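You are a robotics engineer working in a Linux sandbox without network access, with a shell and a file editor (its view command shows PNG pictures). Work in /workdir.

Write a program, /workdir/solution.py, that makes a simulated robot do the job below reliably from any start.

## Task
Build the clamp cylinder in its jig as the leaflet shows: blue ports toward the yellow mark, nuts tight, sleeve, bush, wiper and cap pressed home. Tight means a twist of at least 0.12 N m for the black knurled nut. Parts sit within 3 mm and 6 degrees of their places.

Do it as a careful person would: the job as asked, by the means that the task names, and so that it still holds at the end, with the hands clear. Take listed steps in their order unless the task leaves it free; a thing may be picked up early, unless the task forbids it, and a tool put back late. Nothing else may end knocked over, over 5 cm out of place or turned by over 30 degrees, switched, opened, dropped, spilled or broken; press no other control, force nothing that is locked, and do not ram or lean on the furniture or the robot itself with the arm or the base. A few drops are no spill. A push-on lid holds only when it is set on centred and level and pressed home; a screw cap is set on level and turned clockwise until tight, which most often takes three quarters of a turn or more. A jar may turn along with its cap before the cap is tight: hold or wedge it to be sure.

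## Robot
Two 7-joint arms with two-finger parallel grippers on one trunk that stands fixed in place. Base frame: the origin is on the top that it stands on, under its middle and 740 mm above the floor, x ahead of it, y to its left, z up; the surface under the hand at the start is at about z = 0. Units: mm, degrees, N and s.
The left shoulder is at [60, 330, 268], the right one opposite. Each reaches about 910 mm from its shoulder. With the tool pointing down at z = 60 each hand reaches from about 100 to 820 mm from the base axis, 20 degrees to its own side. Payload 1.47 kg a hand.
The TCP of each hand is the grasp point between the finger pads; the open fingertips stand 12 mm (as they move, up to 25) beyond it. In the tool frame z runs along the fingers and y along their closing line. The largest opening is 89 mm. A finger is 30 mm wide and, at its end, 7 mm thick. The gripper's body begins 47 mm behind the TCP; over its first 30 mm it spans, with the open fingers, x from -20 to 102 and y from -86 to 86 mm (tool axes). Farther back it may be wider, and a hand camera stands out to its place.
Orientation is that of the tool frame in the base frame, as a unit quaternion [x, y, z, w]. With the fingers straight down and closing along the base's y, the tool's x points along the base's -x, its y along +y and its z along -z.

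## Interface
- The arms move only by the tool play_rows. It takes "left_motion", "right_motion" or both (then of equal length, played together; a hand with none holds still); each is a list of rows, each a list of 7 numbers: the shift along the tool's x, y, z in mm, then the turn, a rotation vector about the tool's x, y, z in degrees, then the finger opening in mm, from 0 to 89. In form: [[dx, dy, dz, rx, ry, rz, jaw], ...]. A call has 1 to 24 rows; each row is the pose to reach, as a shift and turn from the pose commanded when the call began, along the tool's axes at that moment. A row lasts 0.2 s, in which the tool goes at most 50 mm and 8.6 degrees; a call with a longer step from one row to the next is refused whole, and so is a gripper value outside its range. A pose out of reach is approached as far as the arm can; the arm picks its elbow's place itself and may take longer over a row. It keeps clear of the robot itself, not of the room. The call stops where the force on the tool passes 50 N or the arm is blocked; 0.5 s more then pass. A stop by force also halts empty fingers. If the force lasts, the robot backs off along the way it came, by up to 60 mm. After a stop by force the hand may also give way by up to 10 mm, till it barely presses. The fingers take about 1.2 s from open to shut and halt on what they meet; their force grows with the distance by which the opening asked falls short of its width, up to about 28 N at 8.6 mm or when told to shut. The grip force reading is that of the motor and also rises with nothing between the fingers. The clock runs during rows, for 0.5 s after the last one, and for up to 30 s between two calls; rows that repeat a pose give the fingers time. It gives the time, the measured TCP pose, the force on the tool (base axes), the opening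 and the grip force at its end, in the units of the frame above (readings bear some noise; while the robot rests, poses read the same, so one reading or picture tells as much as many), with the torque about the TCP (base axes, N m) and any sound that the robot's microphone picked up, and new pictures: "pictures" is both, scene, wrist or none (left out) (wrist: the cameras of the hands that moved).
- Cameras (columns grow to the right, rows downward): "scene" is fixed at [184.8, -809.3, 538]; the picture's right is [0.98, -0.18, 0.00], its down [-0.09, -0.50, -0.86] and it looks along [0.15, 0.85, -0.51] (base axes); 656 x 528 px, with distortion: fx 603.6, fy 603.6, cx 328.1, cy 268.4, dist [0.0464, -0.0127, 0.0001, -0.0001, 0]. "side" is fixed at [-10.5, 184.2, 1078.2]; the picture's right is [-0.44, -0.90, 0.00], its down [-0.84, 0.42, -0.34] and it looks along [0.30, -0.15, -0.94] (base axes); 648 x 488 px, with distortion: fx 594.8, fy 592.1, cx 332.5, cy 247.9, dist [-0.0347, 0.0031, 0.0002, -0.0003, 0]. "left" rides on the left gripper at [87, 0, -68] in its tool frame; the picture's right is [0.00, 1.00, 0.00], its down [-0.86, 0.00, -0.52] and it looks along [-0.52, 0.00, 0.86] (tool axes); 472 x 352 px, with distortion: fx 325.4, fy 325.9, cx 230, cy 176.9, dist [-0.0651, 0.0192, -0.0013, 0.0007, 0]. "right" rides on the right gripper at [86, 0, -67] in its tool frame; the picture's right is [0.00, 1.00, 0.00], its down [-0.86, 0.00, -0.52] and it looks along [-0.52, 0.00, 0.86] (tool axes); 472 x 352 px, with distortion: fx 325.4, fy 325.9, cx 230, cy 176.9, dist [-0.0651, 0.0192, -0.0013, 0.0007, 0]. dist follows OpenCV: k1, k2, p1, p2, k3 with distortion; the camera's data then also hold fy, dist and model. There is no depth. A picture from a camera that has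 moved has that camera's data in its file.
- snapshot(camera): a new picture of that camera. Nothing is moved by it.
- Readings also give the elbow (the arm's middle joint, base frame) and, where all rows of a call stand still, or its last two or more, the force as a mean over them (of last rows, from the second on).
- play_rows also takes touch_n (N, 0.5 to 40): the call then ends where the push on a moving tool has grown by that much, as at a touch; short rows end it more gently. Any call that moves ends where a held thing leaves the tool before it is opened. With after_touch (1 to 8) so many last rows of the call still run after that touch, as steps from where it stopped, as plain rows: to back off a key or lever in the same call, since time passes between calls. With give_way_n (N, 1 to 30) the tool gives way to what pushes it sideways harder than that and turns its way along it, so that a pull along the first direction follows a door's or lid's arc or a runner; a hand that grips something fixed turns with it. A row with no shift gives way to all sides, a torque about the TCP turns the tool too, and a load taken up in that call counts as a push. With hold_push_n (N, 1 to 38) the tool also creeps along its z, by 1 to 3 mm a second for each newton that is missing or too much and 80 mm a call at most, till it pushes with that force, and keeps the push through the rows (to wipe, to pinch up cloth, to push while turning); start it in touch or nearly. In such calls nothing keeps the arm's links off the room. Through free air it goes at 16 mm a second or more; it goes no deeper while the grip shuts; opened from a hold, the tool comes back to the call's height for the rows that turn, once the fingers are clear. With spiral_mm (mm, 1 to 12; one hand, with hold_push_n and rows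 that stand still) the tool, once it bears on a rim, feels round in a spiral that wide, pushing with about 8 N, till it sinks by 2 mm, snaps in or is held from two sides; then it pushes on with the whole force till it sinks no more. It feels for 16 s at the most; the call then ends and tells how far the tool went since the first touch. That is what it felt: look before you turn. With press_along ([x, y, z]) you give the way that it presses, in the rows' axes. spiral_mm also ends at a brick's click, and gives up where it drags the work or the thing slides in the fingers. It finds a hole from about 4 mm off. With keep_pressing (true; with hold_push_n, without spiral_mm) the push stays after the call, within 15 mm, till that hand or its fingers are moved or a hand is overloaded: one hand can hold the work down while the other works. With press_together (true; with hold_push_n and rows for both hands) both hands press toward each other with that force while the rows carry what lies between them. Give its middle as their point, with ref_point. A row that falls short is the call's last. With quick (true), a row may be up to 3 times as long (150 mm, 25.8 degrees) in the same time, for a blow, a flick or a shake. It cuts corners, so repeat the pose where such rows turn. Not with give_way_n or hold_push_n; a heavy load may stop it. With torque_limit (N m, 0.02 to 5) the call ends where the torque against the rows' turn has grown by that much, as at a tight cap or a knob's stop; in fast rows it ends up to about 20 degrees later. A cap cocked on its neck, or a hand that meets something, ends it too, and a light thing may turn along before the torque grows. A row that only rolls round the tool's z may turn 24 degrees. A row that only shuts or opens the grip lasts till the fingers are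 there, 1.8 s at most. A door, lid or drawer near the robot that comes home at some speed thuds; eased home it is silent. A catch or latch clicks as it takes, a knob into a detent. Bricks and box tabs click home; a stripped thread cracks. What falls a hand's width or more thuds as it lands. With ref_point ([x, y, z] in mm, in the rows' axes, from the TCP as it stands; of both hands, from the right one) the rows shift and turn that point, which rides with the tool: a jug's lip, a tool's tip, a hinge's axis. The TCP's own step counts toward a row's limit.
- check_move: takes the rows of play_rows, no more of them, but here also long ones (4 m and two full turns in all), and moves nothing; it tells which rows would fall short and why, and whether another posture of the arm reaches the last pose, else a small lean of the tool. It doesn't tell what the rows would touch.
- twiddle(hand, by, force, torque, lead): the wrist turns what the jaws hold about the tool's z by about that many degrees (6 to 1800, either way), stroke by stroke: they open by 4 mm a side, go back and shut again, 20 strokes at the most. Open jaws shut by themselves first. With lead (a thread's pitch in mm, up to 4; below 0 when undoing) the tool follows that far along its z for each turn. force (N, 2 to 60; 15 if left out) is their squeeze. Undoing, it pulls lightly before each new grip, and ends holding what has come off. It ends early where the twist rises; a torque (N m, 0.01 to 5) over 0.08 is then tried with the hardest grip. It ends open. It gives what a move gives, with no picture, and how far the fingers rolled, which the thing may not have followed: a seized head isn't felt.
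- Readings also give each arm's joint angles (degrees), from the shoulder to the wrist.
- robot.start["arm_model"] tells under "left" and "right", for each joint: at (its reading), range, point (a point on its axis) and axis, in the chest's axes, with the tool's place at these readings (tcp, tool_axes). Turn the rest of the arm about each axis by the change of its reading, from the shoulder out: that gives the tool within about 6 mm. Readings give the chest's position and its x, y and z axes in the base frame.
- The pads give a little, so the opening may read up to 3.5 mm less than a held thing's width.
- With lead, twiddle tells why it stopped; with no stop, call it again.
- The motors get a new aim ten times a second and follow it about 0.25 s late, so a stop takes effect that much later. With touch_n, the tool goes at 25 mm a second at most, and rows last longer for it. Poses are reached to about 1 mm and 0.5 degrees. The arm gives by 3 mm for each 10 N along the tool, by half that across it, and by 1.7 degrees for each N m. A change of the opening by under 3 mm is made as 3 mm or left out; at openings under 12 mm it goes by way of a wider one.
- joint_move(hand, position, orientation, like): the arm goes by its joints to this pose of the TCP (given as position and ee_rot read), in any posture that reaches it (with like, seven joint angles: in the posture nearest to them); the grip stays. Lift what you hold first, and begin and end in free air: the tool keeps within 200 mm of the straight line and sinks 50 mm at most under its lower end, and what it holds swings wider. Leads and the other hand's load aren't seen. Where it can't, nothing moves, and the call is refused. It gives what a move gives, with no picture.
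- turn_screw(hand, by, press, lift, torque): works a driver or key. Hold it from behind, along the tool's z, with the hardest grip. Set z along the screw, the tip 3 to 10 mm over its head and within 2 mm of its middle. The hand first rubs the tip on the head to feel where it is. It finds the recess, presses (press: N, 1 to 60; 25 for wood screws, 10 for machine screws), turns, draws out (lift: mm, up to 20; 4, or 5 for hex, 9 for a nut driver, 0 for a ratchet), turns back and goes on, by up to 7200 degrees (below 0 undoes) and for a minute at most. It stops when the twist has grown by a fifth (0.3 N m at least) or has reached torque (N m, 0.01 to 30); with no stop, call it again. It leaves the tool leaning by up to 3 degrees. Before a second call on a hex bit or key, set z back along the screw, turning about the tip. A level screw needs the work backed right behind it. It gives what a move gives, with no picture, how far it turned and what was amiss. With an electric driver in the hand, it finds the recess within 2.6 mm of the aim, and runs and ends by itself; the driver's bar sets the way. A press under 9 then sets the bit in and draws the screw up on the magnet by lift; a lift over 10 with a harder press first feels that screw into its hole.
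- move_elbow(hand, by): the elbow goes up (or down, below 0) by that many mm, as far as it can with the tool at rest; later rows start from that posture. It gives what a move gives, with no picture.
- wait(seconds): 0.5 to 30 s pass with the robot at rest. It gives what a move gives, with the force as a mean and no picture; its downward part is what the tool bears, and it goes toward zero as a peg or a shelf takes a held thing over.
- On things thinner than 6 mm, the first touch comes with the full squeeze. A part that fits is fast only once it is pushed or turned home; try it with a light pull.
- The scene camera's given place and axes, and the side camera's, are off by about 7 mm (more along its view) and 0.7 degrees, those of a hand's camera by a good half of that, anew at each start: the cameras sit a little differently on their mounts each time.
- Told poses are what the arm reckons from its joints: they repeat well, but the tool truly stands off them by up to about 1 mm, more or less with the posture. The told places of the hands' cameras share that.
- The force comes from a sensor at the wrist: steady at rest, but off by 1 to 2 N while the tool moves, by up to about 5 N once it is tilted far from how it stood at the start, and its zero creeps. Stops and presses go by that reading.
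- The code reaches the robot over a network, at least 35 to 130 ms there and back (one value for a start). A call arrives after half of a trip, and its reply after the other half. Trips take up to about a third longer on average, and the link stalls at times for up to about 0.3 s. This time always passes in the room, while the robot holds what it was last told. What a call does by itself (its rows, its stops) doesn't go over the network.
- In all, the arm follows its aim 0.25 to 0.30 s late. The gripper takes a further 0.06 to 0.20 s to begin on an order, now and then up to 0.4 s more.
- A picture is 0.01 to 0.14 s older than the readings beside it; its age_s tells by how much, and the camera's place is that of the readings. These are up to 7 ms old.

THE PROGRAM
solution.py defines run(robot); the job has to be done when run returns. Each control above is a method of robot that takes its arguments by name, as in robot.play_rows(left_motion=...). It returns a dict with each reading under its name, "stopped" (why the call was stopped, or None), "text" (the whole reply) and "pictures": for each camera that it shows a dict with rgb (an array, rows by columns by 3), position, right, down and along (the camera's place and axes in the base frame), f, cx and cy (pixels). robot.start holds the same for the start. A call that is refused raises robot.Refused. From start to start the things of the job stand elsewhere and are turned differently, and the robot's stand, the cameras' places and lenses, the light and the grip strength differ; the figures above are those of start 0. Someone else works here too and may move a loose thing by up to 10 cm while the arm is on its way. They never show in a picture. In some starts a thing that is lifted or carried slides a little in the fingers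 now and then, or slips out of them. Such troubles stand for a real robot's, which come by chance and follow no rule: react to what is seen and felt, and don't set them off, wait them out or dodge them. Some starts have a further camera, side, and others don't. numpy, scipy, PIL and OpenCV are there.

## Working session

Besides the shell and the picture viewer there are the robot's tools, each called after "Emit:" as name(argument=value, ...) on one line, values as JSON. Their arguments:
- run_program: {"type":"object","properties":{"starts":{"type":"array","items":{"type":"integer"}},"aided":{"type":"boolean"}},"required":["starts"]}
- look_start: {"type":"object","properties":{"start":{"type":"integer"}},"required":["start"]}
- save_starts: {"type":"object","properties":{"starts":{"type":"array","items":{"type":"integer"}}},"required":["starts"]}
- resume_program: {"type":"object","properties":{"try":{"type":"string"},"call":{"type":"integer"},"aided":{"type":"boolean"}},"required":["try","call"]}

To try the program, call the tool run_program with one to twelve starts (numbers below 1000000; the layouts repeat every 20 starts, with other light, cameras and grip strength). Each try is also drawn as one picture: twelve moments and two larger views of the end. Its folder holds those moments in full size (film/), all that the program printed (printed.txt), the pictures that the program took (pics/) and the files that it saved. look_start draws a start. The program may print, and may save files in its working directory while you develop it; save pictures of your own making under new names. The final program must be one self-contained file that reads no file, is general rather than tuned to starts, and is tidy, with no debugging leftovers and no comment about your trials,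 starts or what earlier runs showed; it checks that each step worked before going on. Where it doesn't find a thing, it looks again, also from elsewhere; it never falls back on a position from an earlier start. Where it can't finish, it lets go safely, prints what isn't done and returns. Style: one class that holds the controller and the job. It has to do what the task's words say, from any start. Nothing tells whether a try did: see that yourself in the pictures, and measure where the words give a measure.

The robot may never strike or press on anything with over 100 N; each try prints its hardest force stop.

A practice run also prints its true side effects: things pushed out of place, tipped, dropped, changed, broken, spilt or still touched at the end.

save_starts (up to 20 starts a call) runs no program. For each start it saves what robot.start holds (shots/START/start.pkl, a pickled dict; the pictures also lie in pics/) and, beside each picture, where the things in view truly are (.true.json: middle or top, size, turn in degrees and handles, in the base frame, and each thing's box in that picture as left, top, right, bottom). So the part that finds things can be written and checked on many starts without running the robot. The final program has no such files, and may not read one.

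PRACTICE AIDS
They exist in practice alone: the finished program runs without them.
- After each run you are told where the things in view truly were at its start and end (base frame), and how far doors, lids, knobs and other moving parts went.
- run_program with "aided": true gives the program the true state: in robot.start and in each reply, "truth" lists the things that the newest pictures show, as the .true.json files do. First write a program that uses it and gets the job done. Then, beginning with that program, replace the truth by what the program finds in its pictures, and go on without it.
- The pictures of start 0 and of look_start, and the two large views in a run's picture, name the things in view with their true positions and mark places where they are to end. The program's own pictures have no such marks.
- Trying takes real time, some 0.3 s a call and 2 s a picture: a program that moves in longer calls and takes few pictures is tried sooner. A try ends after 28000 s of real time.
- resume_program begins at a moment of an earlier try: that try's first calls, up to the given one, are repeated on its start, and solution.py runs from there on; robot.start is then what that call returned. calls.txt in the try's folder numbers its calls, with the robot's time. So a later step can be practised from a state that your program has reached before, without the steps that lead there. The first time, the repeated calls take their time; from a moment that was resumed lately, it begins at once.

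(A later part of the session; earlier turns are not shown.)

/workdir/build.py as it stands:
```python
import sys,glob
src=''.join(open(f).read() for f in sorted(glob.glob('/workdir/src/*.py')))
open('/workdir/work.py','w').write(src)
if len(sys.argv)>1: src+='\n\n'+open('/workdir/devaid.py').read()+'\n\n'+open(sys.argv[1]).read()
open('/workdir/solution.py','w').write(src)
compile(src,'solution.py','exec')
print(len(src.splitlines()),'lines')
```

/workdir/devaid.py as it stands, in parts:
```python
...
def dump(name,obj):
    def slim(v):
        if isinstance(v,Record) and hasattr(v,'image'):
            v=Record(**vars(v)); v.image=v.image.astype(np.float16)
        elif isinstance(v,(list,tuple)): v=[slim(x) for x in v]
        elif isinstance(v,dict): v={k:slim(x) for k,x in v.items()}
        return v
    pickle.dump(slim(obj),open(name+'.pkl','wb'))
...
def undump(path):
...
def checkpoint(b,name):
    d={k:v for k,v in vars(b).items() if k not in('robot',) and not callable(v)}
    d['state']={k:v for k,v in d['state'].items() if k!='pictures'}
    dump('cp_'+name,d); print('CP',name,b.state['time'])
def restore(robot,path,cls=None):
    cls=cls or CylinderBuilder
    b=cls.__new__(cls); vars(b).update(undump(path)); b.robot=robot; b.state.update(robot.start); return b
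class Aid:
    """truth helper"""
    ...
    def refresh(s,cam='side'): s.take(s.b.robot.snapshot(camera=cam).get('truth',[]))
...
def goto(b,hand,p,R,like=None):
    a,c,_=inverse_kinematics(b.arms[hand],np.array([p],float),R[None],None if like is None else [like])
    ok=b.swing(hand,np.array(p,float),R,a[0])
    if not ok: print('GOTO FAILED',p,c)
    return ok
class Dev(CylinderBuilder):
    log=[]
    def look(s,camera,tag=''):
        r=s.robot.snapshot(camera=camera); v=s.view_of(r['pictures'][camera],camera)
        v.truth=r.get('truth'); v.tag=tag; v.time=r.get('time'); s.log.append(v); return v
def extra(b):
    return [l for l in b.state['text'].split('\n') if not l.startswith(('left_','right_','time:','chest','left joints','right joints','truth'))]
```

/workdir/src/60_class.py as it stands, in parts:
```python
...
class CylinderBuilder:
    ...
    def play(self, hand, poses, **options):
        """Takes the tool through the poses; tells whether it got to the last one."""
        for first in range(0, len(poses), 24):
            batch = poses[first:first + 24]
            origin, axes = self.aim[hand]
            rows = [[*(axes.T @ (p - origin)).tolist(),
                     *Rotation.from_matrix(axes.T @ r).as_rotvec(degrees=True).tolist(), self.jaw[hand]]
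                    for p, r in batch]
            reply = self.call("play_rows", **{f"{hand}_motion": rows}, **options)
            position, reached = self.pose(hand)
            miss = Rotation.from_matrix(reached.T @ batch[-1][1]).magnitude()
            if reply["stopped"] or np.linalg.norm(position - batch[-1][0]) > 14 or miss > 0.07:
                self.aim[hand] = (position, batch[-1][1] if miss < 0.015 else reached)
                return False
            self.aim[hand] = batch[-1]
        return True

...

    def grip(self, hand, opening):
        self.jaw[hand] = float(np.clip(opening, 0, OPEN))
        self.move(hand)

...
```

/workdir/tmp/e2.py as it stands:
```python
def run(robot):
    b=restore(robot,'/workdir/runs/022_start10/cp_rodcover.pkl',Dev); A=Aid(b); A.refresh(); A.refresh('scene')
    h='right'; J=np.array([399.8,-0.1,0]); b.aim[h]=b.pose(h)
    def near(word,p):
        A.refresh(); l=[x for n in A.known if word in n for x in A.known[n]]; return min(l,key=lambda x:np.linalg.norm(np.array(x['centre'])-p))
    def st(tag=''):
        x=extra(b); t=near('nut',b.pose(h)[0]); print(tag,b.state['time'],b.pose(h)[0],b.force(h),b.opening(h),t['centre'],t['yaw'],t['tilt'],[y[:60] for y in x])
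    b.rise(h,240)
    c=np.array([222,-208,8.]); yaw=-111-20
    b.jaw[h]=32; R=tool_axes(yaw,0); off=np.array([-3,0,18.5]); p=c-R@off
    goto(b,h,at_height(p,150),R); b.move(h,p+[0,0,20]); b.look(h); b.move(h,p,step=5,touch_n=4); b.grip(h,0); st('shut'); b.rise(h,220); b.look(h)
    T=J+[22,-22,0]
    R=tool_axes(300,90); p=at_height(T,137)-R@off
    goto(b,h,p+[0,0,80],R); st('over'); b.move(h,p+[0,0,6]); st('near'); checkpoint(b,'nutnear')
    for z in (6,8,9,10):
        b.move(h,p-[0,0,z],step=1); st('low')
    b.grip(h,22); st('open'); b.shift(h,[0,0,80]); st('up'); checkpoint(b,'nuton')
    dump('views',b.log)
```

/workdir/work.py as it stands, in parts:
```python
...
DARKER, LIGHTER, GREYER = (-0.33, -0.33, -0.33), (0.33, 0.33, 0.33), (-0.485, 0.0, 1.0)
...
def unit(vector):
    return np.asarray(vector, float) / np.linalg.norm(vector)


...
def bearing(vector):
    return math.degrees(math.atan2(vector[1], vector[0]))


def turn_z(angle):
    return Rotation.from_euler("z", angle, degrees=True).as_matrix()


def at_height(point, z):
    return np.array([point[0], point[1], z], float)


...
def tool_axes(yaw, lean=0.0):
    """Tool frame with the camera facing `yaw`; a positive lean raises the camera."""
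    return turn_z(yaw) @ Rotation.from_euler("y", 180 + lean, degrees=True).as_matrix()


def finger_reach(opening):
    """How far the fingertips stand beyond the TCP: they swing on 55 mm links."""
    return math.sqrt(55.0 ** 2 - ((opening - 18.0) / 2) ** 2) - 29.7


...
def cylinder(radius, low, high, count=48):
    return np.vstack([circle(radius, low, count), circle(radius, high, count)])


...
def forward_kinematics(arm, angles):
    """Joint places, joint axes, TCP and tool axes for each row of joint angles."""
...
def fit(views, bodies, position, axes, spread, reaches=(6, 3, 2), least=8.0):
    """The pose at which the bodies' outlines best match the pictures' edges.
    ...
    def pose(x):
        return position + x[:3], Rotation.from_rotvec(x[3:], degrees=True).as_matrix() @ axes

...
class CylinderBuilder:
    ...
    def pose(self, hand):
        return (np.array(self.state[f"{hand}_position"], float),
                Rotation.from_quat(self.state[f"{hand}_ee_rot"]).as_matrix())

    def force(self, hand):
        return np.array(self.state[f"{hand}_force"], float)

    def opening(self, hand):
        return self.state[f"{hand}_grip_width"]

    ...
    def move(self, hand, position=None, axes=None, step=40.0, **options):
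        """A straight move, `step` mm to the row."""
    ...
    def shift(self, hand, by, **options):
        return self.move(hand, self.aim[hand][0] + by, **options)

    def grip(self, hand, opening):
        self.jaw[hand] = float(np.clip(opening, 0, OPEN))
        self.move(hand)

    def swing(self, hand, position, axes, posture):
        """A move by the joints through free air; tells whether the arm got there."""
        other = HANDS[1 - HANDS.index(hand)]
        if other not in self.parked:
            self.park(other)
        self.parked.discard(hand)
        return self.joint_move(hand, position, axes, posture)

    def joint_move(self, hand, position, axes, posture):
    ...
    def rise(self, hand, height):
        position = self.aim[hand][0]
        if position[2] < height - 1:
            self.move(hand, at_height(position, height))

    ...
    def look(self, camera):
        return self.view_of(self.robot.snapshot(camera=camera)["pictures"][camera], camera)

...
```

```bash
cd /workdir && cat > tmp/lying.py <<'E'
def lying(yaw): return turn_z(yaw)@Rotation.from_euler('y',90,degrees=True).as_matrix()
def fit_lying(views,c,r=8,half=10):
    body=[(cylinder(r,-half,half,24),DARKER)]
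    fs=[fit(views,body,np.array(c,float),lying(y),(4,4,0.3,0.1,0.1,25)) for y in range(0,180,30)]
    f=max(fs,key=lambda f:f.match); return f.position,bearing(f.axes[:,2]),f.match
E
cd tmp && cat > a.py <<'E'
from dv import *
exec(open('lying.py').read())
vs=undump('/workdir/runs/028_start10/views.pkl')
for v in vs[:3]: print(fit_lying([v],[222,-208,8]))
vs=undump('/workdir/runs/024_start10/views.pkl')
for v in vs[:2]: print(fit_lying([v],[228,-24,8]))
E
python3 a.py
```

```text
(array([ 221.54, -207.92,    7.87]), 98.2181394040611, np.float64(0.6290322580645161))
(array([ 221.23, -208.95,    7.64]), 94.3695819606419, np.float64(0.8441558441558441))
(array([ 221.03, -210.08,    7.69]), 94.70225131152385, np.float64(0.9012345679012346))
(array([227.76, -24.08,   7.74]), 53.553042001758854, np.float64(0.9066666666666666))
(array([228.08, -23.77,   7.85]), 53.52094356773988, np.float64(0.8823529411764706))
```

```bash
cd /workdir && sed -i 's/yaw=-111-20/yaw=-85/' tmp/e2.py && python3 build.py tmp/e2.py
```

```text
717 lines
```

Emit:
resume_program(try="022_start10", call=304, aided=true)

```text
start 10: the program ran to its end; ended at 317 s after 27 calls; force stops 0; side effects: none; picture: runs/030_start10/film.png
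truly, at the start (base frame, mm): end cover middle [452.0, 128.0, 59.0], turned 139.0 degrees; piston rod middle [331.0, 156.0, 64.0], turned -71.0 degrees; black gasket middle [462.0, 361.0, 28.0], turned -88.0 degrees; black gasket middle [465.0, 277.0, 28.0], turned -88.0 degrees; blue piston seal middle [372.0, 358.0, 29.0], turned -88.0 degrees; white guide ring middle [375.0, 274.0, 29.0], turned -88.0 degrees; dark piston plate middle [552.0, 364.0, 29.0], turned -88.0 degrees; cylinder barrel middle [275.0, 46.0, 28.0], turned -5.0 degrees; rod cover middle [542.0, -100.0, 14.0], turned 158.0 degrees; brass cushion sleeve middle [536.0, 8.0, 7.0], turned -136.0 degrees; bronze rod bush middle [301.0, -88.0, 12.0], turned -131.0 degrees; green wiper ring middle [491.0, -300.0, 30.0], turned -96.0 degrees; red thread cap middle [227.0, -317.0, 9.0], turned -56.0 degrees; black knurled nut middle [228.0, -24.0, 8.0], turned -36.0 degrees; black knurled nut middle [447.0, -150.0, 8.0], turned 141.0 degrees; black knurled nut middle [405.0, -247.0, 26.0], turned 114.0 degrees
truly, at the end (base frame, mm): end cover middle [400.0, 0.0, 69.0], turned -90.0 degrees; piston rod middle [400.0, 0.0, 91.0], turned -39.0 degrees; black gasket middle [400.0, 0.0, 32.0], turned -89.0 degrees; cylinder barrel middle [400.0, 0.0, 62.0], turned 56.0 degrees; rod cover middle [400.0, 0.0, 99.0], turned -90.0 degrees; bronze rod bush middle [301.0, -88.0, 12.0], turned -131.0 degrees; green wiper ring middle [491.0, -300.0, 30.0], turned -96.0 degrees; red thread cap middle [227.0, -317.0, 9.0], turned -56.0 degrees; black knurled nut middle [228.0, -24.0, 8.0], turned -36.0 degrees; black knurled nut middle [447.0, -150.0, 8.0], turned 141.0 degrees; black knurled nut middle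 [405.0, -247.0, 26.0], turned 114.0 degrees; black knurled nut middle [422.0, -22.0, 122.0], turned -52.0 degrees; grey parts board middle [464.0, -272.0, 14.0], turned -96.0 degrees; leaflet middle [726.0, 84.0, 133.0], turned -89.0 degrees; grey parts board middle [458.0, 319.0, 13.0], turned -88.0 degrees
shut 302.1 [ 222.3 -204.8   26.5] [-0.2  0.4  0. ] 15.6 [223.0, -208.0, 8.0] 5.0 90 []
over 307.3 [431.7 -38.1 219.8] [ 2.3 -1.5 -2.4] 15.6 [422.0, -22.0, 217.0] -53.0 180 []
near 308.4 [431.  -37.8 145.4] [ 2.3 -1.4 -2.7] 15.6 [422.0, -21.0, 143.0] -53.0 180 []
CP nutnear 308.4
low 311.4 [430.8 -37.8 134.3] [ 2.7 -1.7 -2.3] 15.6 [422.0, -21.0, 132.0] -53.0 180 []
low 312.4 [431.6 -37.7 131.9] [ 1.9 -2.3 -2.4] 15.6 [422.0, -21.0, 129.0] -53.0 180 []
low 313.2 [431.4 -37.8 131. ] [ 2.7 -1.5 -2.5] 15.6 [422.0, -21.0, 128.0] -53.0 180 []
low 314.1 [431.6 -37.9 129.7] [ 2.7 -1.4 -2.6] 15.6 [422.0, -21.0, 127.0] -53.0 180 []
open 315.6 [431.7 -37.8 130.1] [ 2.7 -1.1 -2.4] 21.6 [422.0, -22.0, 122.0] -52.0 180 []
up 316.7 [431.3 -37.9 210.8] [ 2.4 -1.5 -2.8] 21.6 [422.0, -22.0, 122.0] -52.0 180 []
CP nuton 316.7
```

```bash
cd /workdir && sed -i 's/yaw=-85/yaw=95/; s/for z in (6,8,9,10):/for z in (2,4,6,7,8,9,10,12):/' tmp/e2.py && python3 build.py tmp/e2.py
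```

```text
717 lines
```

Emit:
resume_program(try="022_start10", call=304, aided=true)

```text
start 10: the program ran to its end; ended at 316 s after 35 calls; force stops 0; side effects: none; picture: runs/031_start10/film.png
truly, at the start (base frame, mm): end cover middle [452.0, 128.0, 59.0], turned 139.0 degrees; piston rod middle [331.0, 156.0, 64.0], turned -71.0 degrees; black gasket middle [462.0, 361.0, 28.0], turned -88.0 degrees; black gasket middle [465.0, 277.0, 28.0], turned -88.0 degrees; blue piston seal middle [372.0, 358.0, 29.0], turned -88.0 degrees; white guide ring middle [375.0, 274.0, 29.0], turned -88.0 degrees; dark piston plate middle [552.0, 364.0, 29.0], turned -88.0 degrees; cylinder barrel middle [275.0, 46.0, 28.0], turned -5.0 degrees; rod cover middle [542.0, -100.0, 14.0], turned 158.0 degrees; brass cushion sleeve middle [536.0, 8.0, 7.0], turned -136.0 degrees; bronze rod bush middle [301.0, -88.0, 12.0], turned -131.0 degrees; green wiper ring middle [491.0, -300.0, 30.0], turned -96.0 degrees; red thread cap middle [227.0, -317.0, 9.0], turned -56.0 degrees; black knurled nut middle [228.0, -24.0, 8.0], turned -36.0 degrees; black knurled nut middle [447.0, -150.0, 8.0], turned 141.0 degrees; black knurled nut middle [405.0, -247.0, 26.0], turned 114.0 degrees
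truly, at the end (base frame, mm): end cover middle [400.0, 0.0, 69.0], turned -89.0 degrees; piston rod middle [400.0, 0.0, 91.0], turned -38.0 degrees; black gasket middle [400.0, 0.0, 92.0], turned -89.0 degrees; black gasket middle [400.0, 0.0, 32.0], turned -88.0 degrees; cylinder barrel middle [400.0, 0.0, 62.0], turned 57.0 degrees; rod cover middle [400.0, 0.0, 99.0], turned -88.0 degrees; bronze rod bush middle [301.0, -88.0, 12.0], turned -131.0 degrees; green wiper ring middle [491.0, -300.0, 30.0], turned -96.0 degrees; red thread cap middle [227.0, -317.0, 9.0], turned -56.0 degrees; black knurled nut middle [228.0, -24.0, 8.0], turned -36.0 degrees; black knurled nut middle [447.0, -150.0, 8.0], turned 141.0 degrees; black knurled nut middle [405.0, -247.0, 26.0], turned 114.0 degrees; black knurled nut middle [455.0, -102.0, 7.0], turned -42.0 degrees; grey parts board middle [464.0, -272.0, 14.0], turned -96.0 degrees; leaflet middle [726.0, 84.0, 133.0], turned -89.0 degrees; grey parts board middle [458.0, 319.0, 13.0], turned -88.0 degrees
shut 299.6 [ 223.  -211.    26.9] [-0.3 -0.1  0.1] 15.6 [223.0, -208.0, 8.0] 5.0 90 []
GOTO FAILED [431.1 -38.1 220. ] [0.4]
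over 301.2 [ 221.9 -210.8  220.2] [-0.3  0.4  0.1] 15.6 [222.0, -208.0, 202.0] 5.0 90 []
near 303.7 [431.2 -38.8 144.9] [-2.4 -2.  -0.3] 15.6 [431.0, -36.0, 127.0] 5.0 90 []
CP nutnear 303.7
low 305.9 [432.1 -38.7 138.3] [-0.2 -2.8  1.5] 15.6 [432.0, -36.0, 120.0] 4.0 90 []
low 306.9 [432.7 -38.8 137.1] [-0.1 -3.3  2.9] 15.6 [432.0, -36.0, 119.0] 4.0 90 []
low 307.9 [432.9 -38.8 136.8] [ 0.2 -3.3  4. ] 15.6 [433.0, -36.0, 118.0] 3.0 90 []
low 308.7 [433.2 -38.8 136.6] [-0.4 -3.6  5.7] 15.6 [433.0, -36.0, 118.0] 2.0 90 []
low 309.5 [433.4 -39.1 136.3] [-0.9 -4.5  7.8] 15.6 [433.0, -36.0, 118.0] 2.0 90 []
low 310.3 [433.4 -39.1 136.1] [-0.7 -4.6  9.2] 15.6 [433.0, -36.0, 118.0] 1.0 91 []
low 311.1 [433.4 -39.2 136. ] [-1.2 -5.  10.9] 15.6 [433.0, -36.0, 118.0] 1.0 91 []
low 312.1 [433.6 -39.1 135.8] [-3.  -7.1 15.8] 15.6 [434.0, -36.0, 117.0] 0.0 91 []
open 314.5 [433.5 -39.2 136.5] [-0.1  0.6  0.2] 21.6 [455.0, -102.0, 7.0] -42.0 90 ['heard: thud']
up 315.5 [430.8 -38.6 208.5] [-0.5  0.3 -0.2] 21.6 [455.0, -102.0, 7.0] -42.0 90 []
CP nuton 315.5
```

```bash
cd /workdir && grep -i -m3 refus runs/031_start10/calls.txt; python3 - <<'E'
s=open('devaid.py').read()
s=s.replace("""    if not ok: print('GOTO FAILED',p,c)
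""","""    if not ok:
        try: b.robot.joint_move(hand=hand,position=list(map(float,p)),orientation=Rotation.from_matrix(R).as_quat().tolist(),like=a[0].tolist())
        except b.robot.Refused as e: print('REFUSED',str(e)[:300],np.round(b.state[hand+'_joint angles']),a[0].round())
        m=(np.array(b.state[hand+'_joint angles'])+a[0])/2; _,_,mp,mR=forward_kinematics(b.arms[hand],m[None])
        print('via',mp[0],b.joint_move(hand,at_height(mp[0],max(mp[0][2],260)),mR[0],m))
        ok=b.swing(hand,np.array(p,float),R,a[0])
    if not ok: raise RuntimeError('GOTO FAILED')
""")
open('devaid.py','w').write(s)
E
python3 build.py tmp/e2.py
```

```text
723 lines
```

Emit:
resume_program(try="022_start10", call=304, aided=true)

```text
start 10: the program ran to its end; ended at 321 s after 38 calls; force stops 0; side effects: none; picture: runs/032_start10/film.png
truly, at the start (base frame, mm): end cover middle [452.0, 128.0, 59.0], turned 139.0 degrees; piston rod middle [331.0, 156.0, 64.0], turned -71.0 degrees; black gasket middle [462.0, 361.0, 28.0], turned -88.0 degrees; black gasket middle [465.0, 277.0, 28.0], turned -88.0 degrees; blue piston seal middle [372.0, 358.0, 29.0], turned -88.0 degrees; white guide ring middle [375.0, 274.0, 29.0], turned -88.0 degrees; dark piston plate middle [552.0, 364.0, 29.0], turned -88.0 degrees; cylinder barrel middle [275.0, 46.0, 28.0], turned -5.0 degrees; rod cover middle [542.0, -100.0, 14.0], turned 158.0 degrees; brass cushion sleeve middle [536.0, 8.0, 7.0], turned -136.0 degrees; bronze rod bush middle [301.0, -88.0, 12.0], turned -131.0 degrees; green wiper ring middle [491.0, -300.0, 30.0], turned -96.0 degrees; red thread cap middle [227.0, -317.0, 9.0], turned -56.0 degrees; black knurled nut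 middle [228.0, -24.0, 8.0], turned -36.0 degrees; black knurled nut middle [447.0, -150.0, 8.0], turned 141.0 degrees; black knurled nut middle [405.0, -247.0, 26.0], turned 114.0 degrees
truly, at the end (base frame, mm): end cover middle [400.0, 0.0, 69.0], turned -90.0 degrees; piston rod middle [400.0, 0.0, 91.0], turned -39.0 degrees; black gasket middle [400.0, 0.0, 32.0], turned -88.0 degrees; cylinder barrel middle [400.0, 0.0, 62.0], turned 56.0 degrees; rod cover middle [400.0, 1.0, 99.0], turned -90.0 degrees; bronze rod bush middle [301.0, -88.0, 12.0], turned -131.0 degrees; green wiper ring middle [491.0, -300.0, 30.0], turned -96.0 degrees; red thread cap middle [227.0, -317.0, 9.0], turned -56.0 degrees; black knurled nut middle [228.0, -24.0, 8.0], turned -36.0 degrees; black knurled nut middle [447.0, -150.0, 8.0], turned 141.0 degrees; black knurled nut middle [405.0, -247.0, 26.0], turned 114.0 degrees; black knurled nut middle [422.0, -22.0, 128.0], turned -61.0 degrees; grey parts board middle [464.0, -272.0, 14.0], turned -96.0 degrees; leaflet middle [726.0, 84.0, 133.0], turned -89.0 degrees; grey parts board middle [458.0, 319.0, 13.0], turned -88.0 degrees
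shut 299.6 [ 222.3 -210.7   27.2] [-0.4  0.2  0.1] 16.1 [222.0, -208.0, 8.0] 13.0 90 []
REFUSED it found no way there; nothing moved [ 62. -63. -20. 161. -18.  82. 141.] [   1.   28.    7.  113.   70.  102. -143.]
via [ 235.9 -123.6  236.1] True
over 308.7 [431.6 -37.6 220.5] [ 2.3 -1.5 -2.3] 16.1 [422.0, -21.0, 219.0] -61.0 0 []
near 309.7 [432.2 -38.2 145.9] [ 2.4 -1.6 -2.4] 16.1 [422.0, -21.0, 144.0] -61.0 0 []
CP nutnear 309.7
low 311.9 [431.3 -38.  138.4] [ 2.6 -1.4 -2.5] 16.1 [422.0, -21.0, 136.0] -61.0 0 []
low 312.9 [431.2 -38.3 136.1] [ 2.6 -1.7 -2.4] 16.1 [422.0, -21.0, 134.0] -61.0 0 []
low 313.9 [431.3 -38.3 134.1] [ 2.6 -1.4 -2.5] 16.1 [422.0, -21.0, 132.0] -61.0 0 []
low 314.8 [431.2 -38.  132.8] [ 2.6 -1.6 -2.5] 16.1 [422.0, -21.0, 131.0] -61.0 0 []
low 315.6 [431.3 -38.  132.9] [ 2.7 -1.5 -2.6] 16.1 [422.0, -21.0, 131.0] -61.0 0 []
low 316.4 [431.6 -38.4 131.5] [ 2.5 -1.7 -2.2] 16.1 [422.0, -21.0, 129.0] -61.0 0 []
low 317.2 [431.6 -38.6 129.9] [ 2.6 -2.4 -3. ] 16.1 [422.0, -22.0, 128.0] -61.0 0 []
low 318.2 [431.7 -38.5 129.9] [ 2.5 -4.6  0.2] 16.1 [422.0, -22.0, 128.0] -61.0 0 []
open 320.1 [431.7 -38.6 129.9] [ 2.8 -1.7 -2.2] 21.6 [422.0, -22.0, 128.0] -61.0 0 []
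up 321.2 [431.1 -38.1 208.5] [ 2.7 -1.5 -2.6] 21.6 [422.0, -22.0, 128.0] -61.0 0 []
CP nuton 321.2
```

```bash
cd /workdir
cat > tmp/e2.py <<'E'
def run(robot):
    b=restore(robot,'/workdir/runs/022_start10/cp_rodcover.pkl',Dev); A=Aid(b); A.refresh(); A.refresh('scene')
    h='right'; J=np.array([399.8,-0.1,0]); b.aim[h]=b.pose(h)
    def near(word,p):
        A.refresh(); l=[x for n in A.known if word in n for x in A.known[n]]; return min(l,key=lambda x:np.linalg.norm(np.array(x['centre'])-p))
    def st(word,tag=''):
        x=extra(b); t=near(word,b.pose(h)[0]); print(word,tag,b.state['time'],b.pose(h)[0],b.force(h),b.opening(h),t['centre'],t['tilt'],t['foot_top_z'],[y[:70] for y in x])
    b.rise(h,240)
    R=tool_axes(180+45); Rp=tool_axes(180)
    for word,yaw,tipz,w,shut,drop in (('bush',225,14,26,20,133),('wiper',None,27.5,23,16,133),('cap',225,9,16,11,150)):
        t=A(word); c=np.array(t['centre']); yaw=yaw or t['yaw']+270
        b.jaw[h]=w+14; z=tipz+finger_reach(w)
        goto(b,h,at_height(c,150),tool_axes(yaw)); b.move(h,at_height(c,z+20)); b.look(h); b.move(h,at_height(c,z),step=5,touch_n=5); b.grip(h,shut); st(word,'shut'); b.rise(h,220); b.look(h)
        goto(b,h,at_height(J,220),R); b.move(h,at_height(J,203)); b.look(h); st(word,'over')
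        b.move(h,at_height(J,(drop if word!='cap' else 145)+finger_reach(w)),step=3,touch_n=4); st(word,'low'); b.look(h)
        b.grip(h,w+6); st(word,'open'); b.rise(h,200); b.look(h); checkpoint(b,word+'_on')
        b.jaw[h]=14 if word!='cap' else 0
        b.move(h,at_height(J,200),Rp); b.move(h,at_height(J,138 if word!='cap' else 175),step=3,touch_n=3); st(word,'touch')
        p0=b.pose(h)[0]
        for i in range(9):
            b.shift(h,[0,0,-1.5],step=1.5); st(word,'push')
            if b.force(h)[2]>30: break
        b.move(h,at_height(J,200)); b.jaw[h]=40; b.move(h); st(word,'after'); b.look(h); checkpoint(b,word+'_home')
    dump('views',b.log)
E
python3 build.py tmp/e2.py
```

```text
729 lines
```

Emit:
resume_program(try="022_start10", call=304, aided=true)

```text
start 10: the program ran to its end; ended at 393 s after 135 calls; force stops 0; side effects: none; picture: runs/033_start10/film.png
truly, at the start (base frame, mm): end cover middle [452.0, 128.0, 59.0], turned 139.0 degrees; piston rod middle [331.0, 156.0, 64.0], turned -71.0 degrees; black gasket middle [462.0, 361.0, 28.0], turned -88.0 degrees; black gasket middle [465.0, 277.0, 28.0], turned -88.0 degrees; blue piston seal middle [372.0, 358.0, 29.0], turned -88.0 degrees; white guide ring middle [375.0, 274.0, 29.0], turned -88.0 degrees; dark piston plate middle [552.0, 364.0, 29.0], turned -88.0 degrees; cylinder barrel middle [275.0, 46.0, 28.0], turned -5.0 degrees; rod cover middle [542.0, -100.0, 14.0], turned 158.0 degrees; brass cushion sleeve middle [536.0, 8.0, 7.0], turned -136.0 degrees; bronze rod bush middle [301.0, -88.0, 12.0], turned -131.0 degrees; green wiper ring middle [491.0, -300.0, 30.0], turned -96.0 degrees; red thread cap middle [227.0, -317.0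, 9.0], turned -56.0 degrees; black knurled nut middle [228.0, -24.0, 8.0], turned -36.0 degrees; black knurled nut middle [447.0, -150.0, 8.0], turned 141.0 degrees; black knurled nut middle [405.0, -247.0, 26.0], turned 114.0 degrees
truly, at the end (base frame, mm): end cover middle [400.0, 0.0, 69.0], turned -90.0 degrees; piston rod middle [400.0, 0.0, 91.0], turned -32.0 degrees; black gasket middle [400.0, 0.0, 32.0], turned -88.0 degrees; cylinder barrel middle [400.0, 0.0, 62.0], turned 56.0 degrees; rod cover middle [400.0, 1.0, 99.0], turned -90.0 degrees; bronze rod bush middle [301.0, -88.0, 12.0], turned -131.0 degrees; green wiper ring middle [400.0, 0.0, 116.0], turned -50.0 degrees; red thread cap middle [227.0, -317.0, 9.0], turned -56.0 degrees; black knurled nut middle [228.0, -24.0, 8.0], turned -36.0 degrees; black knurled nut middle [447.0, -150.0, 8.0], turned 141.0 degrees; black knurled nut middle [408.0, -245.0, 25.0], turned 29.0 degrees; black knurled nut middle [222.0, -208.0, 8.0], turned -21.0 degrees; grey parts board middle [464.0, -272.0, 14.0], turned -96.0 degrees; leaflet middle [726.0, 84.0, 133.0], turned -89.0 degrees; grey parts board middle [458.0, 319.0, 13.0], turned -88.0 degrees
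.5] [-0.2  0.   2.3] 13.9 [401.0, 0.0, 116.0] 0 [112.0, 120.0] []
wiper push 351.8 [400.1   0.3 144.4] [-1.5 -1.4  6.4] 13.9 [401.0, 1.0, 116.0] 0 [112.0, 120.0] []
wiper push 352.6 [400.3   0.5 144.4] [-2.4 -2.1  8.6] 13.9 [401.0, 1.0, 116.0] 0 [112.0, 120.0] []
wiper push 353.4 [400.3   0.5 144.3] [-2.3 -2.6 11.5] 14.4 [401.0, 1.0, 116.0] 0 [112.0, 120.0] []
wiper push 354.2 [400.4   0.6 144.2] [-2.9 -2.9 13.3] 14.4 [401.0, 1.0, 116.0] 0 [112.0, 120.0] []
wiper push 355.1 [400.4   0.6 144.1] [-4.5 -2.8 16.5] 14.4 [401.0, 1.0, 116.0] 0 [112.0, 120.0] []
wiper push 355.9 [400.5   0.7 144.1] [-4.8 -3.6 18.3] 14.9 [401.0, 1.0, 116.0] 0 [112.0, 120.0] []
wiper push 356.8 [400.8   1.2 144.1] [-7.2 -5.4 22.8] 14.9 [401.0, 1.0, 116.0] 0 [112.0, 120.0] []
wiper push 358.1 [401.6   1.6 144. ] [-6.5 -5.7 24.9] 12.0 [402.0, 2.0, 116.0] 0 [112.0, 120.0] []
wiper after 360.5 [400.   0. 201.] [-0.3  0.1  0.1] 39.6 [400.0, 0.0, 116.0] 0 [112.0, 120.0] []
CP wiper_home 360.5
cap shut 368.5 [ 228.8 -316.4   49.6] [-0.5 -0.1  0. ] 10.3 [227.0, -317.0, 9.0] 0 [0.0, 18.0] []
cap over 373.5 [399.8   0.1 202.4] [-0.5  0.4  0.1] 10.3 [227.0, -317.0, 9.0] 0 [0.0, 18.0] []
cap low 376.4 [399.7  -0.  170.3] [-0.3  0.3  0.3] 10.3 [227.0, -317.0, 9.0] 0 [0.0, 18.0] []
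cap open 377.6 [399.7  -0.  170.5] [-0.1  0.2  0.4] 21.6 [227.0, -317.0, 9.0] 0 [0.0, 18.0] []
CP cap_on 378.5
cap touch 382.9 [400.4  -0.  177.7] [-0.3 -0.1  0.8] 0.0 [227.0, -317.0, 9.0] 0 [0.0, 18.0] ['stopped in row 9 (right hand): the force on the tool changed by as muc']
cap push 383.7 [400.4   0.1 177.6] [-0.7  0.   2.9] 0.0 [227.0, -317.0, 9.0] 0 [0.0, 18.0] []
cap push 384.6 [400.4   0.1 177.6] [ 0.2 -0.6  5.7] 0.0 [227.0, -317.0, 9.0] 0 [0.0, 18.0] []
cap push 385.4 [400.5   0.2 177.6] [-0.8 -0.9  7.3] 0.0 [227.0, -317.0, 9.0] 0 [0.0, 18.0] []
cap push 386.2 [401.    0.5 177.6] [-1.1 -1.7 10.5] 0.0 [227.0, -317.0, 9.0] 0 [0.0, 18.0] []
cap push 387.0 [401.8   1.4 177.9] [-1.7 -1.6 13.5] 0.0 [227.0, -317.0, 9.0] 0 [0.0, 18.0] []
cap push 387.8 [401.7   1.3 177.8] [-2.4 -1.9 14.9] 0.0 [227.0, -317.0, 9.0] 0 [0.0, 18.0] []
cap push 388.6 [402.2   1.8 177.9] [-2.9 -2.2 17.9] 0.0 [227.0, -317.0, 9.0] 0 [0.0, 18.0] []
cap push 389.4 [402.1   2.1 178.1] [-2.6 -2.9 19.4] 0.0 [227.0, -317.0, 9.0] 0 [0.0, 18.0] []
cap push 390.2 [402.5   2.5 178.2] [-2.7 -2.9 22.3] 0.0 [227.0, -317.0, 9.0] 0 [0.0, 18.0] []
cap after 392.6 [397.2  -2.4 185.6] [-0.4  0.3  0. ] 40.1 [227.0, -317.0, 9.0] 0 [0.0, 18.0] []
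CP cap_home 392.6
```

```bash
cd /workdir && cut -c1-200 runs/033_start10/printed.txt | head -30; sed -n '305,325p' runs/033_start10/calls.txt
```

```text
bush shut 300.2 [301.5 -87.6  56.8] [-0.5  0.4  0. ] 20.4 [301.0, -88.0, 12.0] 0 [0.0, 23.0] []
bush over 303.9 [400.4   0.3 202.9] [-0.2  0.3  0.1] 20.4 [301.0, -88.0, 12.0] 0 [0.0, 23.0] []
bush low 307.6 [400.1   0.1 157.9] [-0.2  0.4  0.3] 20.4 [301.0, -88.0, 12.0] 0 [0.0, 23.0] []
bush open 309.0 [400.   0. 158.] [-0.1  0.3  0.1] 32.4 [301.0, -88.0, 12.0] 0 [0.0, 23.0] []
CP bush_on 310.0
bush touch 316.6 [399.9  -0.2 138.4] [-0.2  0.4  0.2] 13.7 [301.0, -88.0, 12.0] 0 [0.0, 23.0] []
bush push 317.4 [400.1  -0.2 137. ] [-0.1 -0.1  0.1] 13.7 [301.0, -88.0, 12.0] 0 [0.0, 23.0] []
bush push 318.2 [400.5   0.2 136.5] [-0.2 -0.3  2.7] 13.7 [301.0, -88.0, 12.0] 0 [0.0, 23.0] []
bush push 319.0 [400.6   0.4 136.5] [-1.8 -1.7  6.2] 13.7 [301.0, -88.0, 12.0] 0 [0.0, 23.0] []
bush push 319.8 [400.6   0.4 136.5] [-1.1 -1.7  7.2] 13.7 [301.0, -88.0, 12.0] 0 [0.0, 23.0] []
bush push 320.6 [400.6   0.5 136.5] [-2.3 -2.8 10.8] 13.7 [301.0, -88.0, 12.0] 0 [0.0, 23.0] []
bush push 321.4 [400.7   0.6 136.5] [-2.9 -3.6 12.8] 13.7 [301.0, -88.0, 12.0] 0 [0.0, 23.0] []
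bush push 322.2 [400.9   0.9 136.4] [-4.1 -4.6 16.5] 13.9 [301.0, -88.0, 12.0] 0 [0.0, 23.0] []
bush push 323.1 [401.    0.9 136.4] [-5.  -4.2 18.3] 13.9 [301.0, -88.0, 12.0] 0 [0.0, 23.0] []
bush push 323.9 [401.1   0.9 136.4] [-5.5 -4.4 20. ] 13.9 [301.0, -88.0, 12.0] 0 [0.0, 23.0] []
bush after 326.2 [399.6  -0.1 200.4] [-0.2  0.3 -0.1] 39.6 [301.0, -88.0, 12.0] 0 [0.0, 23.0] []
CP bush_home 326.2
wiper shut 334.2 [ 491.1 -300.3   52.8] [-0.2 -0.1  0.3] 22.8 [491.0, -300.0, 30.0] 1 [26.0, 34.0] []
wiper over 337.9 [400.7  -0.3 203.9] [0.  0.2 0.4] 22.8 [401.0, 0.0, 181.0] 1 [177.0, 185.0] []
wiper low 341.6 [400.2   0.  158.2] [-0.1  0.1  0.3] 22.8 [400.0, 0.0, 136.0] 1 [132.0, 140.0] []
wiper open 342.7 [400.2   0.  158.3] [-0.1  0.2  0.2] 29.3 [400.0, 0.0, 116.0] 0 [112.0, 120.0] []
CP wiper_on 343.7
wiper touch 350.2 [399.8  -0.  144.5] [-0.4  0.2  1.1] 13.9 [400.0, 0.0, 116.0] 0 [112.0, 120.0] ['stopped in row 21 (right hand): the force on the tool changed by as mu']
wiper push 351.0 [400.    0.2 144.5] [-0.2  0.   2.3] 13.9 [401.0, 0.0, 116.0] 0 [112.0, 120.0] []
wiper push 351.8 [400.1   0.3 144.4] [-1.5 -1.4  6.4] 13.9 [401.0, 1.0, 116.0] 0 [112.0, 120.0] []
wiper push 352.6 [400.3   0.5 144.4] [-2.4 -2.1  8.6] 13.9 [401.0, 1.0, 116.0] 0 [112.0, 120.0] []
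wiper push 353.4 [400.3   0.5 144.3] [-2.3 -2.6 11.5] 14.4 [401.0, 1.0, 116.0] 0 [112.0, 120.0] []
wiper push 354.2 [400.4   0.6 144.2] [-2.9 -2.9 13.3] 14.4 [401.0, 1.0, 116.0] 0 [112.0, 120.0] []
wiper push 355.1 [400.4   0.6 144.1] [-4.5 -2.8 16.5] 14.4 [401.0, 1.0, 116.0] 0 [112.0, 120.0] []
wiper push 355.9 [400.5   0.7 144.1] [-4.8 -3.6 18.3] 14.9 [401.0, 1.0, 116.0] 0 [112.0, 120.0] []
305 292.6 s snapshot
306 292.7 s snapshot
307 293.4 s play_rows
308 296.8 s joint_move
309 298.0 s play_rows
310 298.0 s snapshot
311 299.1 s play_rows
312 300.2 s play_rows
313 300.3 s snapshot
314 301.8 s play_rows
315 301.9 s snapshot
316 303.1 s joint_move
317 303.9 s play_rows
318 303.9 s snapshot
319 304.0 s snapshot
320 307.6 s play_rows
321 307.6 s snapshot
322 307.8 s snapshot
323 309.0 s play_rows
324 309.0 s snapshot
325 310.0 s play_rows
```

View /workdir/runs/033_start10/film.png

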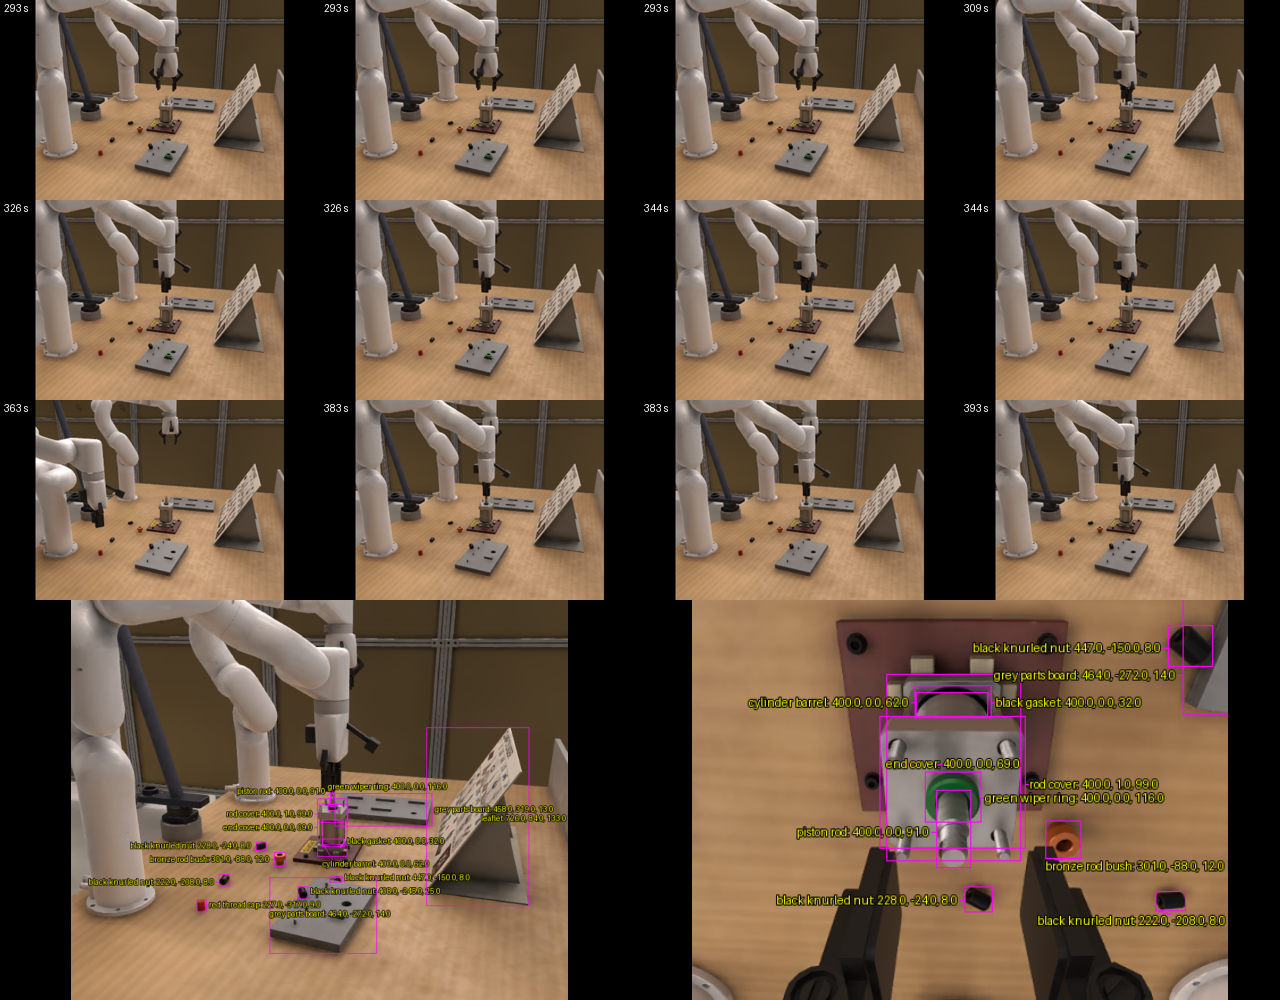

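```bash
cd /workdir
python3 - <<'E'
s=open('src/60_class.py').read()
s=s.replace("""            if reply["stopped"] or np.linalg.norm(position - batch[-1][0]) > 14 or miss > 0.07:
""","""            slack = 6 + np.linalg.norm(self.force(hand))
            if reply["stopped"] or np.linalg.norm(position - batch[-1][0]) > slack or miss > 0.07:
""")
s=s.replace("""    def grip(self, hand, opening):""","""    def feel(self, hand, position, limit=4.0, step=4.0):
        \"\"\"A slow move that ends at a touch; tells whether the way was free.\"\"\"
        rest = self.force(hand)
        for _ in range(6):
            if self.move(hand, position, step=step, touch_n=limit):
                return np.linalg.norm(self.force(hand) - rest) < limit + 1
            if not self.state["stopped"]:
                break
            self.shift(hand, min(1.0, np.linalg.norm(position - self.aim[hand][0]))
                       * unit(position - self.aim[hand][0]))
            if np.linalg.norm(self.force(hand) - rest) > min(0.5 * limit, 2.0):
                break
        return False

    def grip(self, hand, opening):""")
open('src/60_class.py','w').write(s)
s=open('tmp/e2.py').read()
s=s.replace("b.move(h,at_height(c,z),step=5,touch_n=5)","b.feel(h,at_height(c,z))").replace("b.move(h,at_height(J,(drop if word!='cap' else 145)+finger_reach(w)),step=3,touch_n=4)","b.feel(h,at_height(J,(drop if word!='cap' else 145)+finger_reach(w)))").replace("b.move(h,at_height(J,138 if word!='cap' else 175),step=3,touch_n=3)","b.feel(h,at_height(J,138 if word!='cap' else 175))")
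s=s.replace("""        for i in range(9):
            b.shift(h,[0,0,-1.5],step=1.5); st(word,'push')
            if b.force(h)[2]>30: break
""","""        for i in range(9):
            b.shift(h,[0,0,-2],step=2); st(word,'push')
            if b.force(h)[2]>30 or 'snap' in b.state['text']: break
""")
open('tmp/e2.py','w').write(s)
E
python3 build.py tmp/e2.py
```

```text
744 lines
```

Emit:
resume_program(try="022_start10", call=304, aided=true)

```text
start 10: the program ran to its end; ended at 396 s after 144 calls; force stops 0; side effects: none; picture: runs/034_start10/film.png
truly, at the start (base frame, mm): end cover middle [452.0, 128.0, 59.0], turned 139.0 degrees; piston rod middle [331.0, 156.0, 64.0], turned -71.0 degrees; black gasket middle [462.0, 361.0, 28.0], turned -88.0 degrees; black gasket middle [465.0, 277.0, 28.0], turned -88.0 degrees; blue piston seal middle [372.0, 358.0, 29.0], turned -88.0 degrees; white guide ring middle [375.0, 274.0, 29.0], turned -88.0 degrees; dark piston plate middle [552.0, 364.0, 29.0], turned -88.0 degrees; cylinder barrel middle [275.0, 46.0, 28.0], turned -5.0 degrees; rod cover middle [542.0, -100.0, 14.0], turned 158.0 degrees; brass cushion sleeve middle [536.0, 8.0, 7.0], turned -136.0 degrees; bronze rod bush middle [301.0, -88.0, 12.0], turned -131.0 degrees; green wiper ring middle [491.0, -300.0, 30.0], turned -96.0 degrees; red thread cap middle [227.0, -317.0, 9.0], turned -56.0 degrees; black knurled nut middle [228.0, -24.0, 8.0], turned -36.0 degrees; black knurled nut middle [447.0, -150.0, 8.0], turned 141.0 degrees; black knurled nut middle [405.0, -247.0, 26.0], turned 114.0 degrees
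truly, at the end (base frame, mm): end cover middle [400.0, 0.0, 69.0], turned -90.0 degrees; piston rod middle [400.0, 0.0, 91.0], turned -36.0 degrees; black gasket middle [400.0, 0.0, 32.0], turned -89.0 degrees; cylinder barrel middle [400.0, 0.0, 62.0], turned 56.0 degrees; rod cover middle [401.0, 1.0, 99.0], turned -90.0 degrees; bronze rod bush middle [301.0, -88.0, 12.0], turned -131.0 degrees; green wiper ring middle [400.0, 1.0, 116.0], turned -39.0 degrees; red thread cap middle [227.0, -317.0, 9.0], turned -56.0 degrees; black knurled nut middle [228.0, -24.0, 8.0], turned -36.0 degrees; black knurled nut middle [447.0, -150.0, 8.0], turned 141.0 degrees; black knurled nut middle [408.0, -245.0, 25.0], turned 29.0 degrees; black knurled nut middle [222.0, -208.0, 8.0], turned -21.0 degrees; grey parts board middle [464.0, -272.0, 14.0], turned -96.0 degrees; leaflet middle [726.0, 84.0, 133.0], turned -89.0 degrees; grey parts board middle [458.0, 319.0, 13.0], turned -88.0 degrees
401.0, 1.0, 116.0] 0 [112.0, 120.0] []
wiper push 356.1 [400.4   0.3 144.3] [-1.5 -1.2  6.5] 13.9 [401.0, 1.0, 116.0] 0 [112.0, 120.0] []
wiper push 356.9 [400.5   0.9 144.3] [-2.9 -2.6 10.3] 14.4 [401.0, 1.0, 116.0] 0 [112.0, 120.0] []
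wiper push 357.8 [400.6   1.1 144.2] [-2.8 -3.  13.3] 14.4 [401.0, 1.0, 116.0] 0 [112.0, 120.0] []
wiper push 358.6 [400.6   1.1 144.2] [-4.3 -3.  16.8] 14.4 [401.0, 1.0, 116.0] 0 [112.0, 120.0] []
wiper push 359.4 [400.7   1.3 144.1] [-6.1 -4.  20.7] 14.9 [401.0, 1.0, 116.0] 0 [112.0, 120.0] []
wiper push 360.7 [401.5   1.9 144.2] [-5.1 -4.6 21.5] 12.0 [402.0, 2.0, 116.0] 0 [112.0, 120.0] []
wiper push 361.6 [401.6   1.9 144.2] [-8.1 -6.8 28.6] 12.0 [402.0, 2.0, 116.0] 0 [112.0, 120.0] []
wiper push 362.4 [401.6   2.  144.2] [-7.6 -6.6 28.4] 12.0 [402.0, 2.0, 116.0] 0 [112.0, 120.0] []
wiper push 363.2 [401.7   2.2 144.1] [-9.6 -8.2 32.8] 12.0 [402.0, 2.0, 116.0] 0 [112.0, 120.0] []
wiper after 365.5 [399.7   0.3 201.1] [-0.2  0.1  0.3] 39.6 [400.0, 0.0, 116.0] 0 [112.0, 120.0] []
CP wiper_home 365.5
cap shut 371.9 [ 228.1 -317.    51. ] [-0.2  0.3  0.4] 10.8 [227.0, -317.0, 9.0] 0 [0.0, 18.0] []
cap over 377.1 [399.7   0.4 203.2] [-0.2  0.1  0.1] 10.8 [227.0, -317.0, 9.0] 0 [0.0, 18.0] []
cap low 379.6 [399.8   0.1 170.5] [-0.1  0.2  0.3] 10.8 [227.0, -317.0, 9.0] 0 [0.0, 18.0] []
cap open 380.8 [399.8   0.1 170.4] [-0.3  0.2  0.4] 21.6 [227.0, -317.0, 9.0] 0 [0.0, 18.0] []
CP cap_on 381.6
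cap touch 386.5 [399.9  -0.1 177.7] [0.3 0.4 2.7] 0.0 [227.0, -317.0, 9.0] 0 [0.0, 18.0] []
cap push 387.3 [400.3   0.1 177.6] [ 0.  -0.6  5.9] 0.0 [227.0, -317.0, 9.0] 0 [0.0, 18.0] []
cap push 388.1 [400.4   0.2 177.6] [-0.8 -1.3  9.4] 0.0 [227.0, -317.0, 9.0] 0 [0.0, 18.0] []
cap push 388.9 [400.6   0.7 177.8] [-1.5 -1.6 12.4] 0.0 [227.0, -317.0, 9.0] 0 [0.0, 18.0] []
cap push 389.8 [400.9   0.6 177.7] [-2.2 -2.  15. ] 0.0 [227.0, -317.0, 9.0] 0 [0.0, 18.0] []
cap push 390.6 [401.3   1.1 177.8] [-2.4 -2.  18.2] 0.0 [227.0, -317.0, 9.0] 0 [0.0, 18.0] []
cap push 391.4 [402.6   2.  178. ] [-2.9 -2.8 21.1] 0.0 [227.0, -317.0, 9.0] 0 [0.0, 18.0] []
cap push 392.2 [402.9   2.3 178.1] [-2.9 -3.3 23.3] 0.0 [227.0, -317.0, 9.0] 0 [0.0, 18.0] []
cap push 393.0 [402.9   2.3 178.1] [-3.4 -3.  26.6] 0.0 [227.0, -317.0, 9.0] 0 [0.0, 18.0] []
cap push 393.8 [402.9   2.3 178. ] [-4.  -4.5 28.9] 0.0 [227.0, -317.0, 9.0] 0 [0.0, 18.0] []
cap after 396.4 [399.3  -0.6 200.1] [-0.1  0.3  0.1] 40.1 [227.0, -317.0, 9.0] 0 [0.0, 18.0] []
CP cap_home 396.4
```

```bash
cd /workdir && cut -c1-170 runs/034_start10/printed.txt | head -24
```

```text
bush shut 306.2 [301.7 -88.3  53. ] [-1.3 -1.1  2.5] 20.4 [301.0, -88.0, 12.0] 0 [0.0, 23.0] []
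bush over 310.7 [399.4  -0.3 202.9] [-0.6  0.4  0. ] 20.4 [301.0, -88.0, 12.0] 0 [0.0, 23.0] []
bush low 313.8 [399.5  -0.4 158.2] [-0.1  0.   0. ] 20.4 [301.0, -88.0, 12.0] 0 [0.0, 23.0] []
bush open 315.0 [399.4  -0.4 158.2] [-0.3  0.4  0.1] 32.4 [301.0, -88.0, 12.0] 0 [0.0, 23.0] []
CP bush_on 316.8
bush touch 322.4 [399.9  -0.1 137.5] [-0.2  0.1  0.2] 13.7 [301.0, -88.0, 12.0] 0 [0.0, 23.0] []
bush push 323.2 [399.9   0.1 136.5] [0.1 0.5 2. ] 13.2 [301.0, -88.0, 12.0] 0 [0.0, 23.0] []
bush push 324.0 [399.9   0.3 136.5] [-1.2 -0.9  6.6] 13.7 [301.0, -88.0, 12.0] 0 [0.0, 23.0] []
bush push 324.8 [400.1   0.5 136.5] [-2.7 -2.1 10.2] 13.7 [301.0, -88.0, 12.0] 0 [0.0, 23.0] []
bush push 325.6 [400.4   0.7 136.4] [-4.  -3.6 14.2] 13.7 [301.0, -88.0, 12.0] 0 [0.0, 23.0] []
bush push 326.4 [400.4   0.6 136.3] [-4.1 -3.  17.2] 13.7 [301.0, -88.0, 12.0] 0 [0.0, 23.0] []
bush push 327.2 [400.5   0.7 136.3] [-5.3 -4.1 20.6] 13.7 [301.0, -88.0, 12.0] 0 [0.0, 23.0] []
bush push 328.0 [400.6   0.9 136.3] [-6.5 -5.2 24.3] 13.9 [301.0, -88.0, 12.0] 0 [0.0, 23.0] []
bush push 328.8 [400.6   1.1 136.3] [-8.2 -6.6 28.3] 13.9 [301.0, -88.0, 12.0] 0 [0.0, 23.0] []
bush push 329.6 [400.6   1.  136.4] [-8.8 -7.7 31.3] 14.4 [301.0, -88.0, 12.0] 0 [0.0, 23.0] []
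bush after 332.1 [399.8   0.1 199.6] [-0.4  0.1  0. ] 39.6 [301.0, -88.0, 12.0] 0 [0.0, 23.0] []
CP bush_home 332.1
wiper shut 340.2 [ 491.1 -300.3   52.7] [-0.1  0.2  0.5] 22.8 [491.0, -300.0, 30.0] 1 [26.0, 34.0] []
wiper over 343.8 [400.    0.1 203.6] [-0.1  0.1 -0.1] 22.8 [400.0, 0.0, 181.0] 1 [177.0, 185.0] []
wiper low 346.9 [400.4   0.1 158.2] [-0.1  0.3  0.4] 22.8 [400.0, 0.0, 136.0] 1 [132.0, 140.0] []
wiper open 347.9 [400.3   0.1 158.3] [-0.1  0.1  0.1] 29.3 [400.0, 1.0, 116.0] 0 [112.0, 120.0] []
CP wiper_on 348.9
wiper touch 355.3 [400.3   0.2 144.4] [-0.2  0.   2.4] 13.9 [401.0, 1.0, 116.0] 0 [112.0, 120.0] []
wiper push 356.1 [400.4   0.3 144.3] [-1.5 -1.2  6.5] 13.9 [401.0, 1.0, 116.0] 0 [112.0, 120.0] []
```

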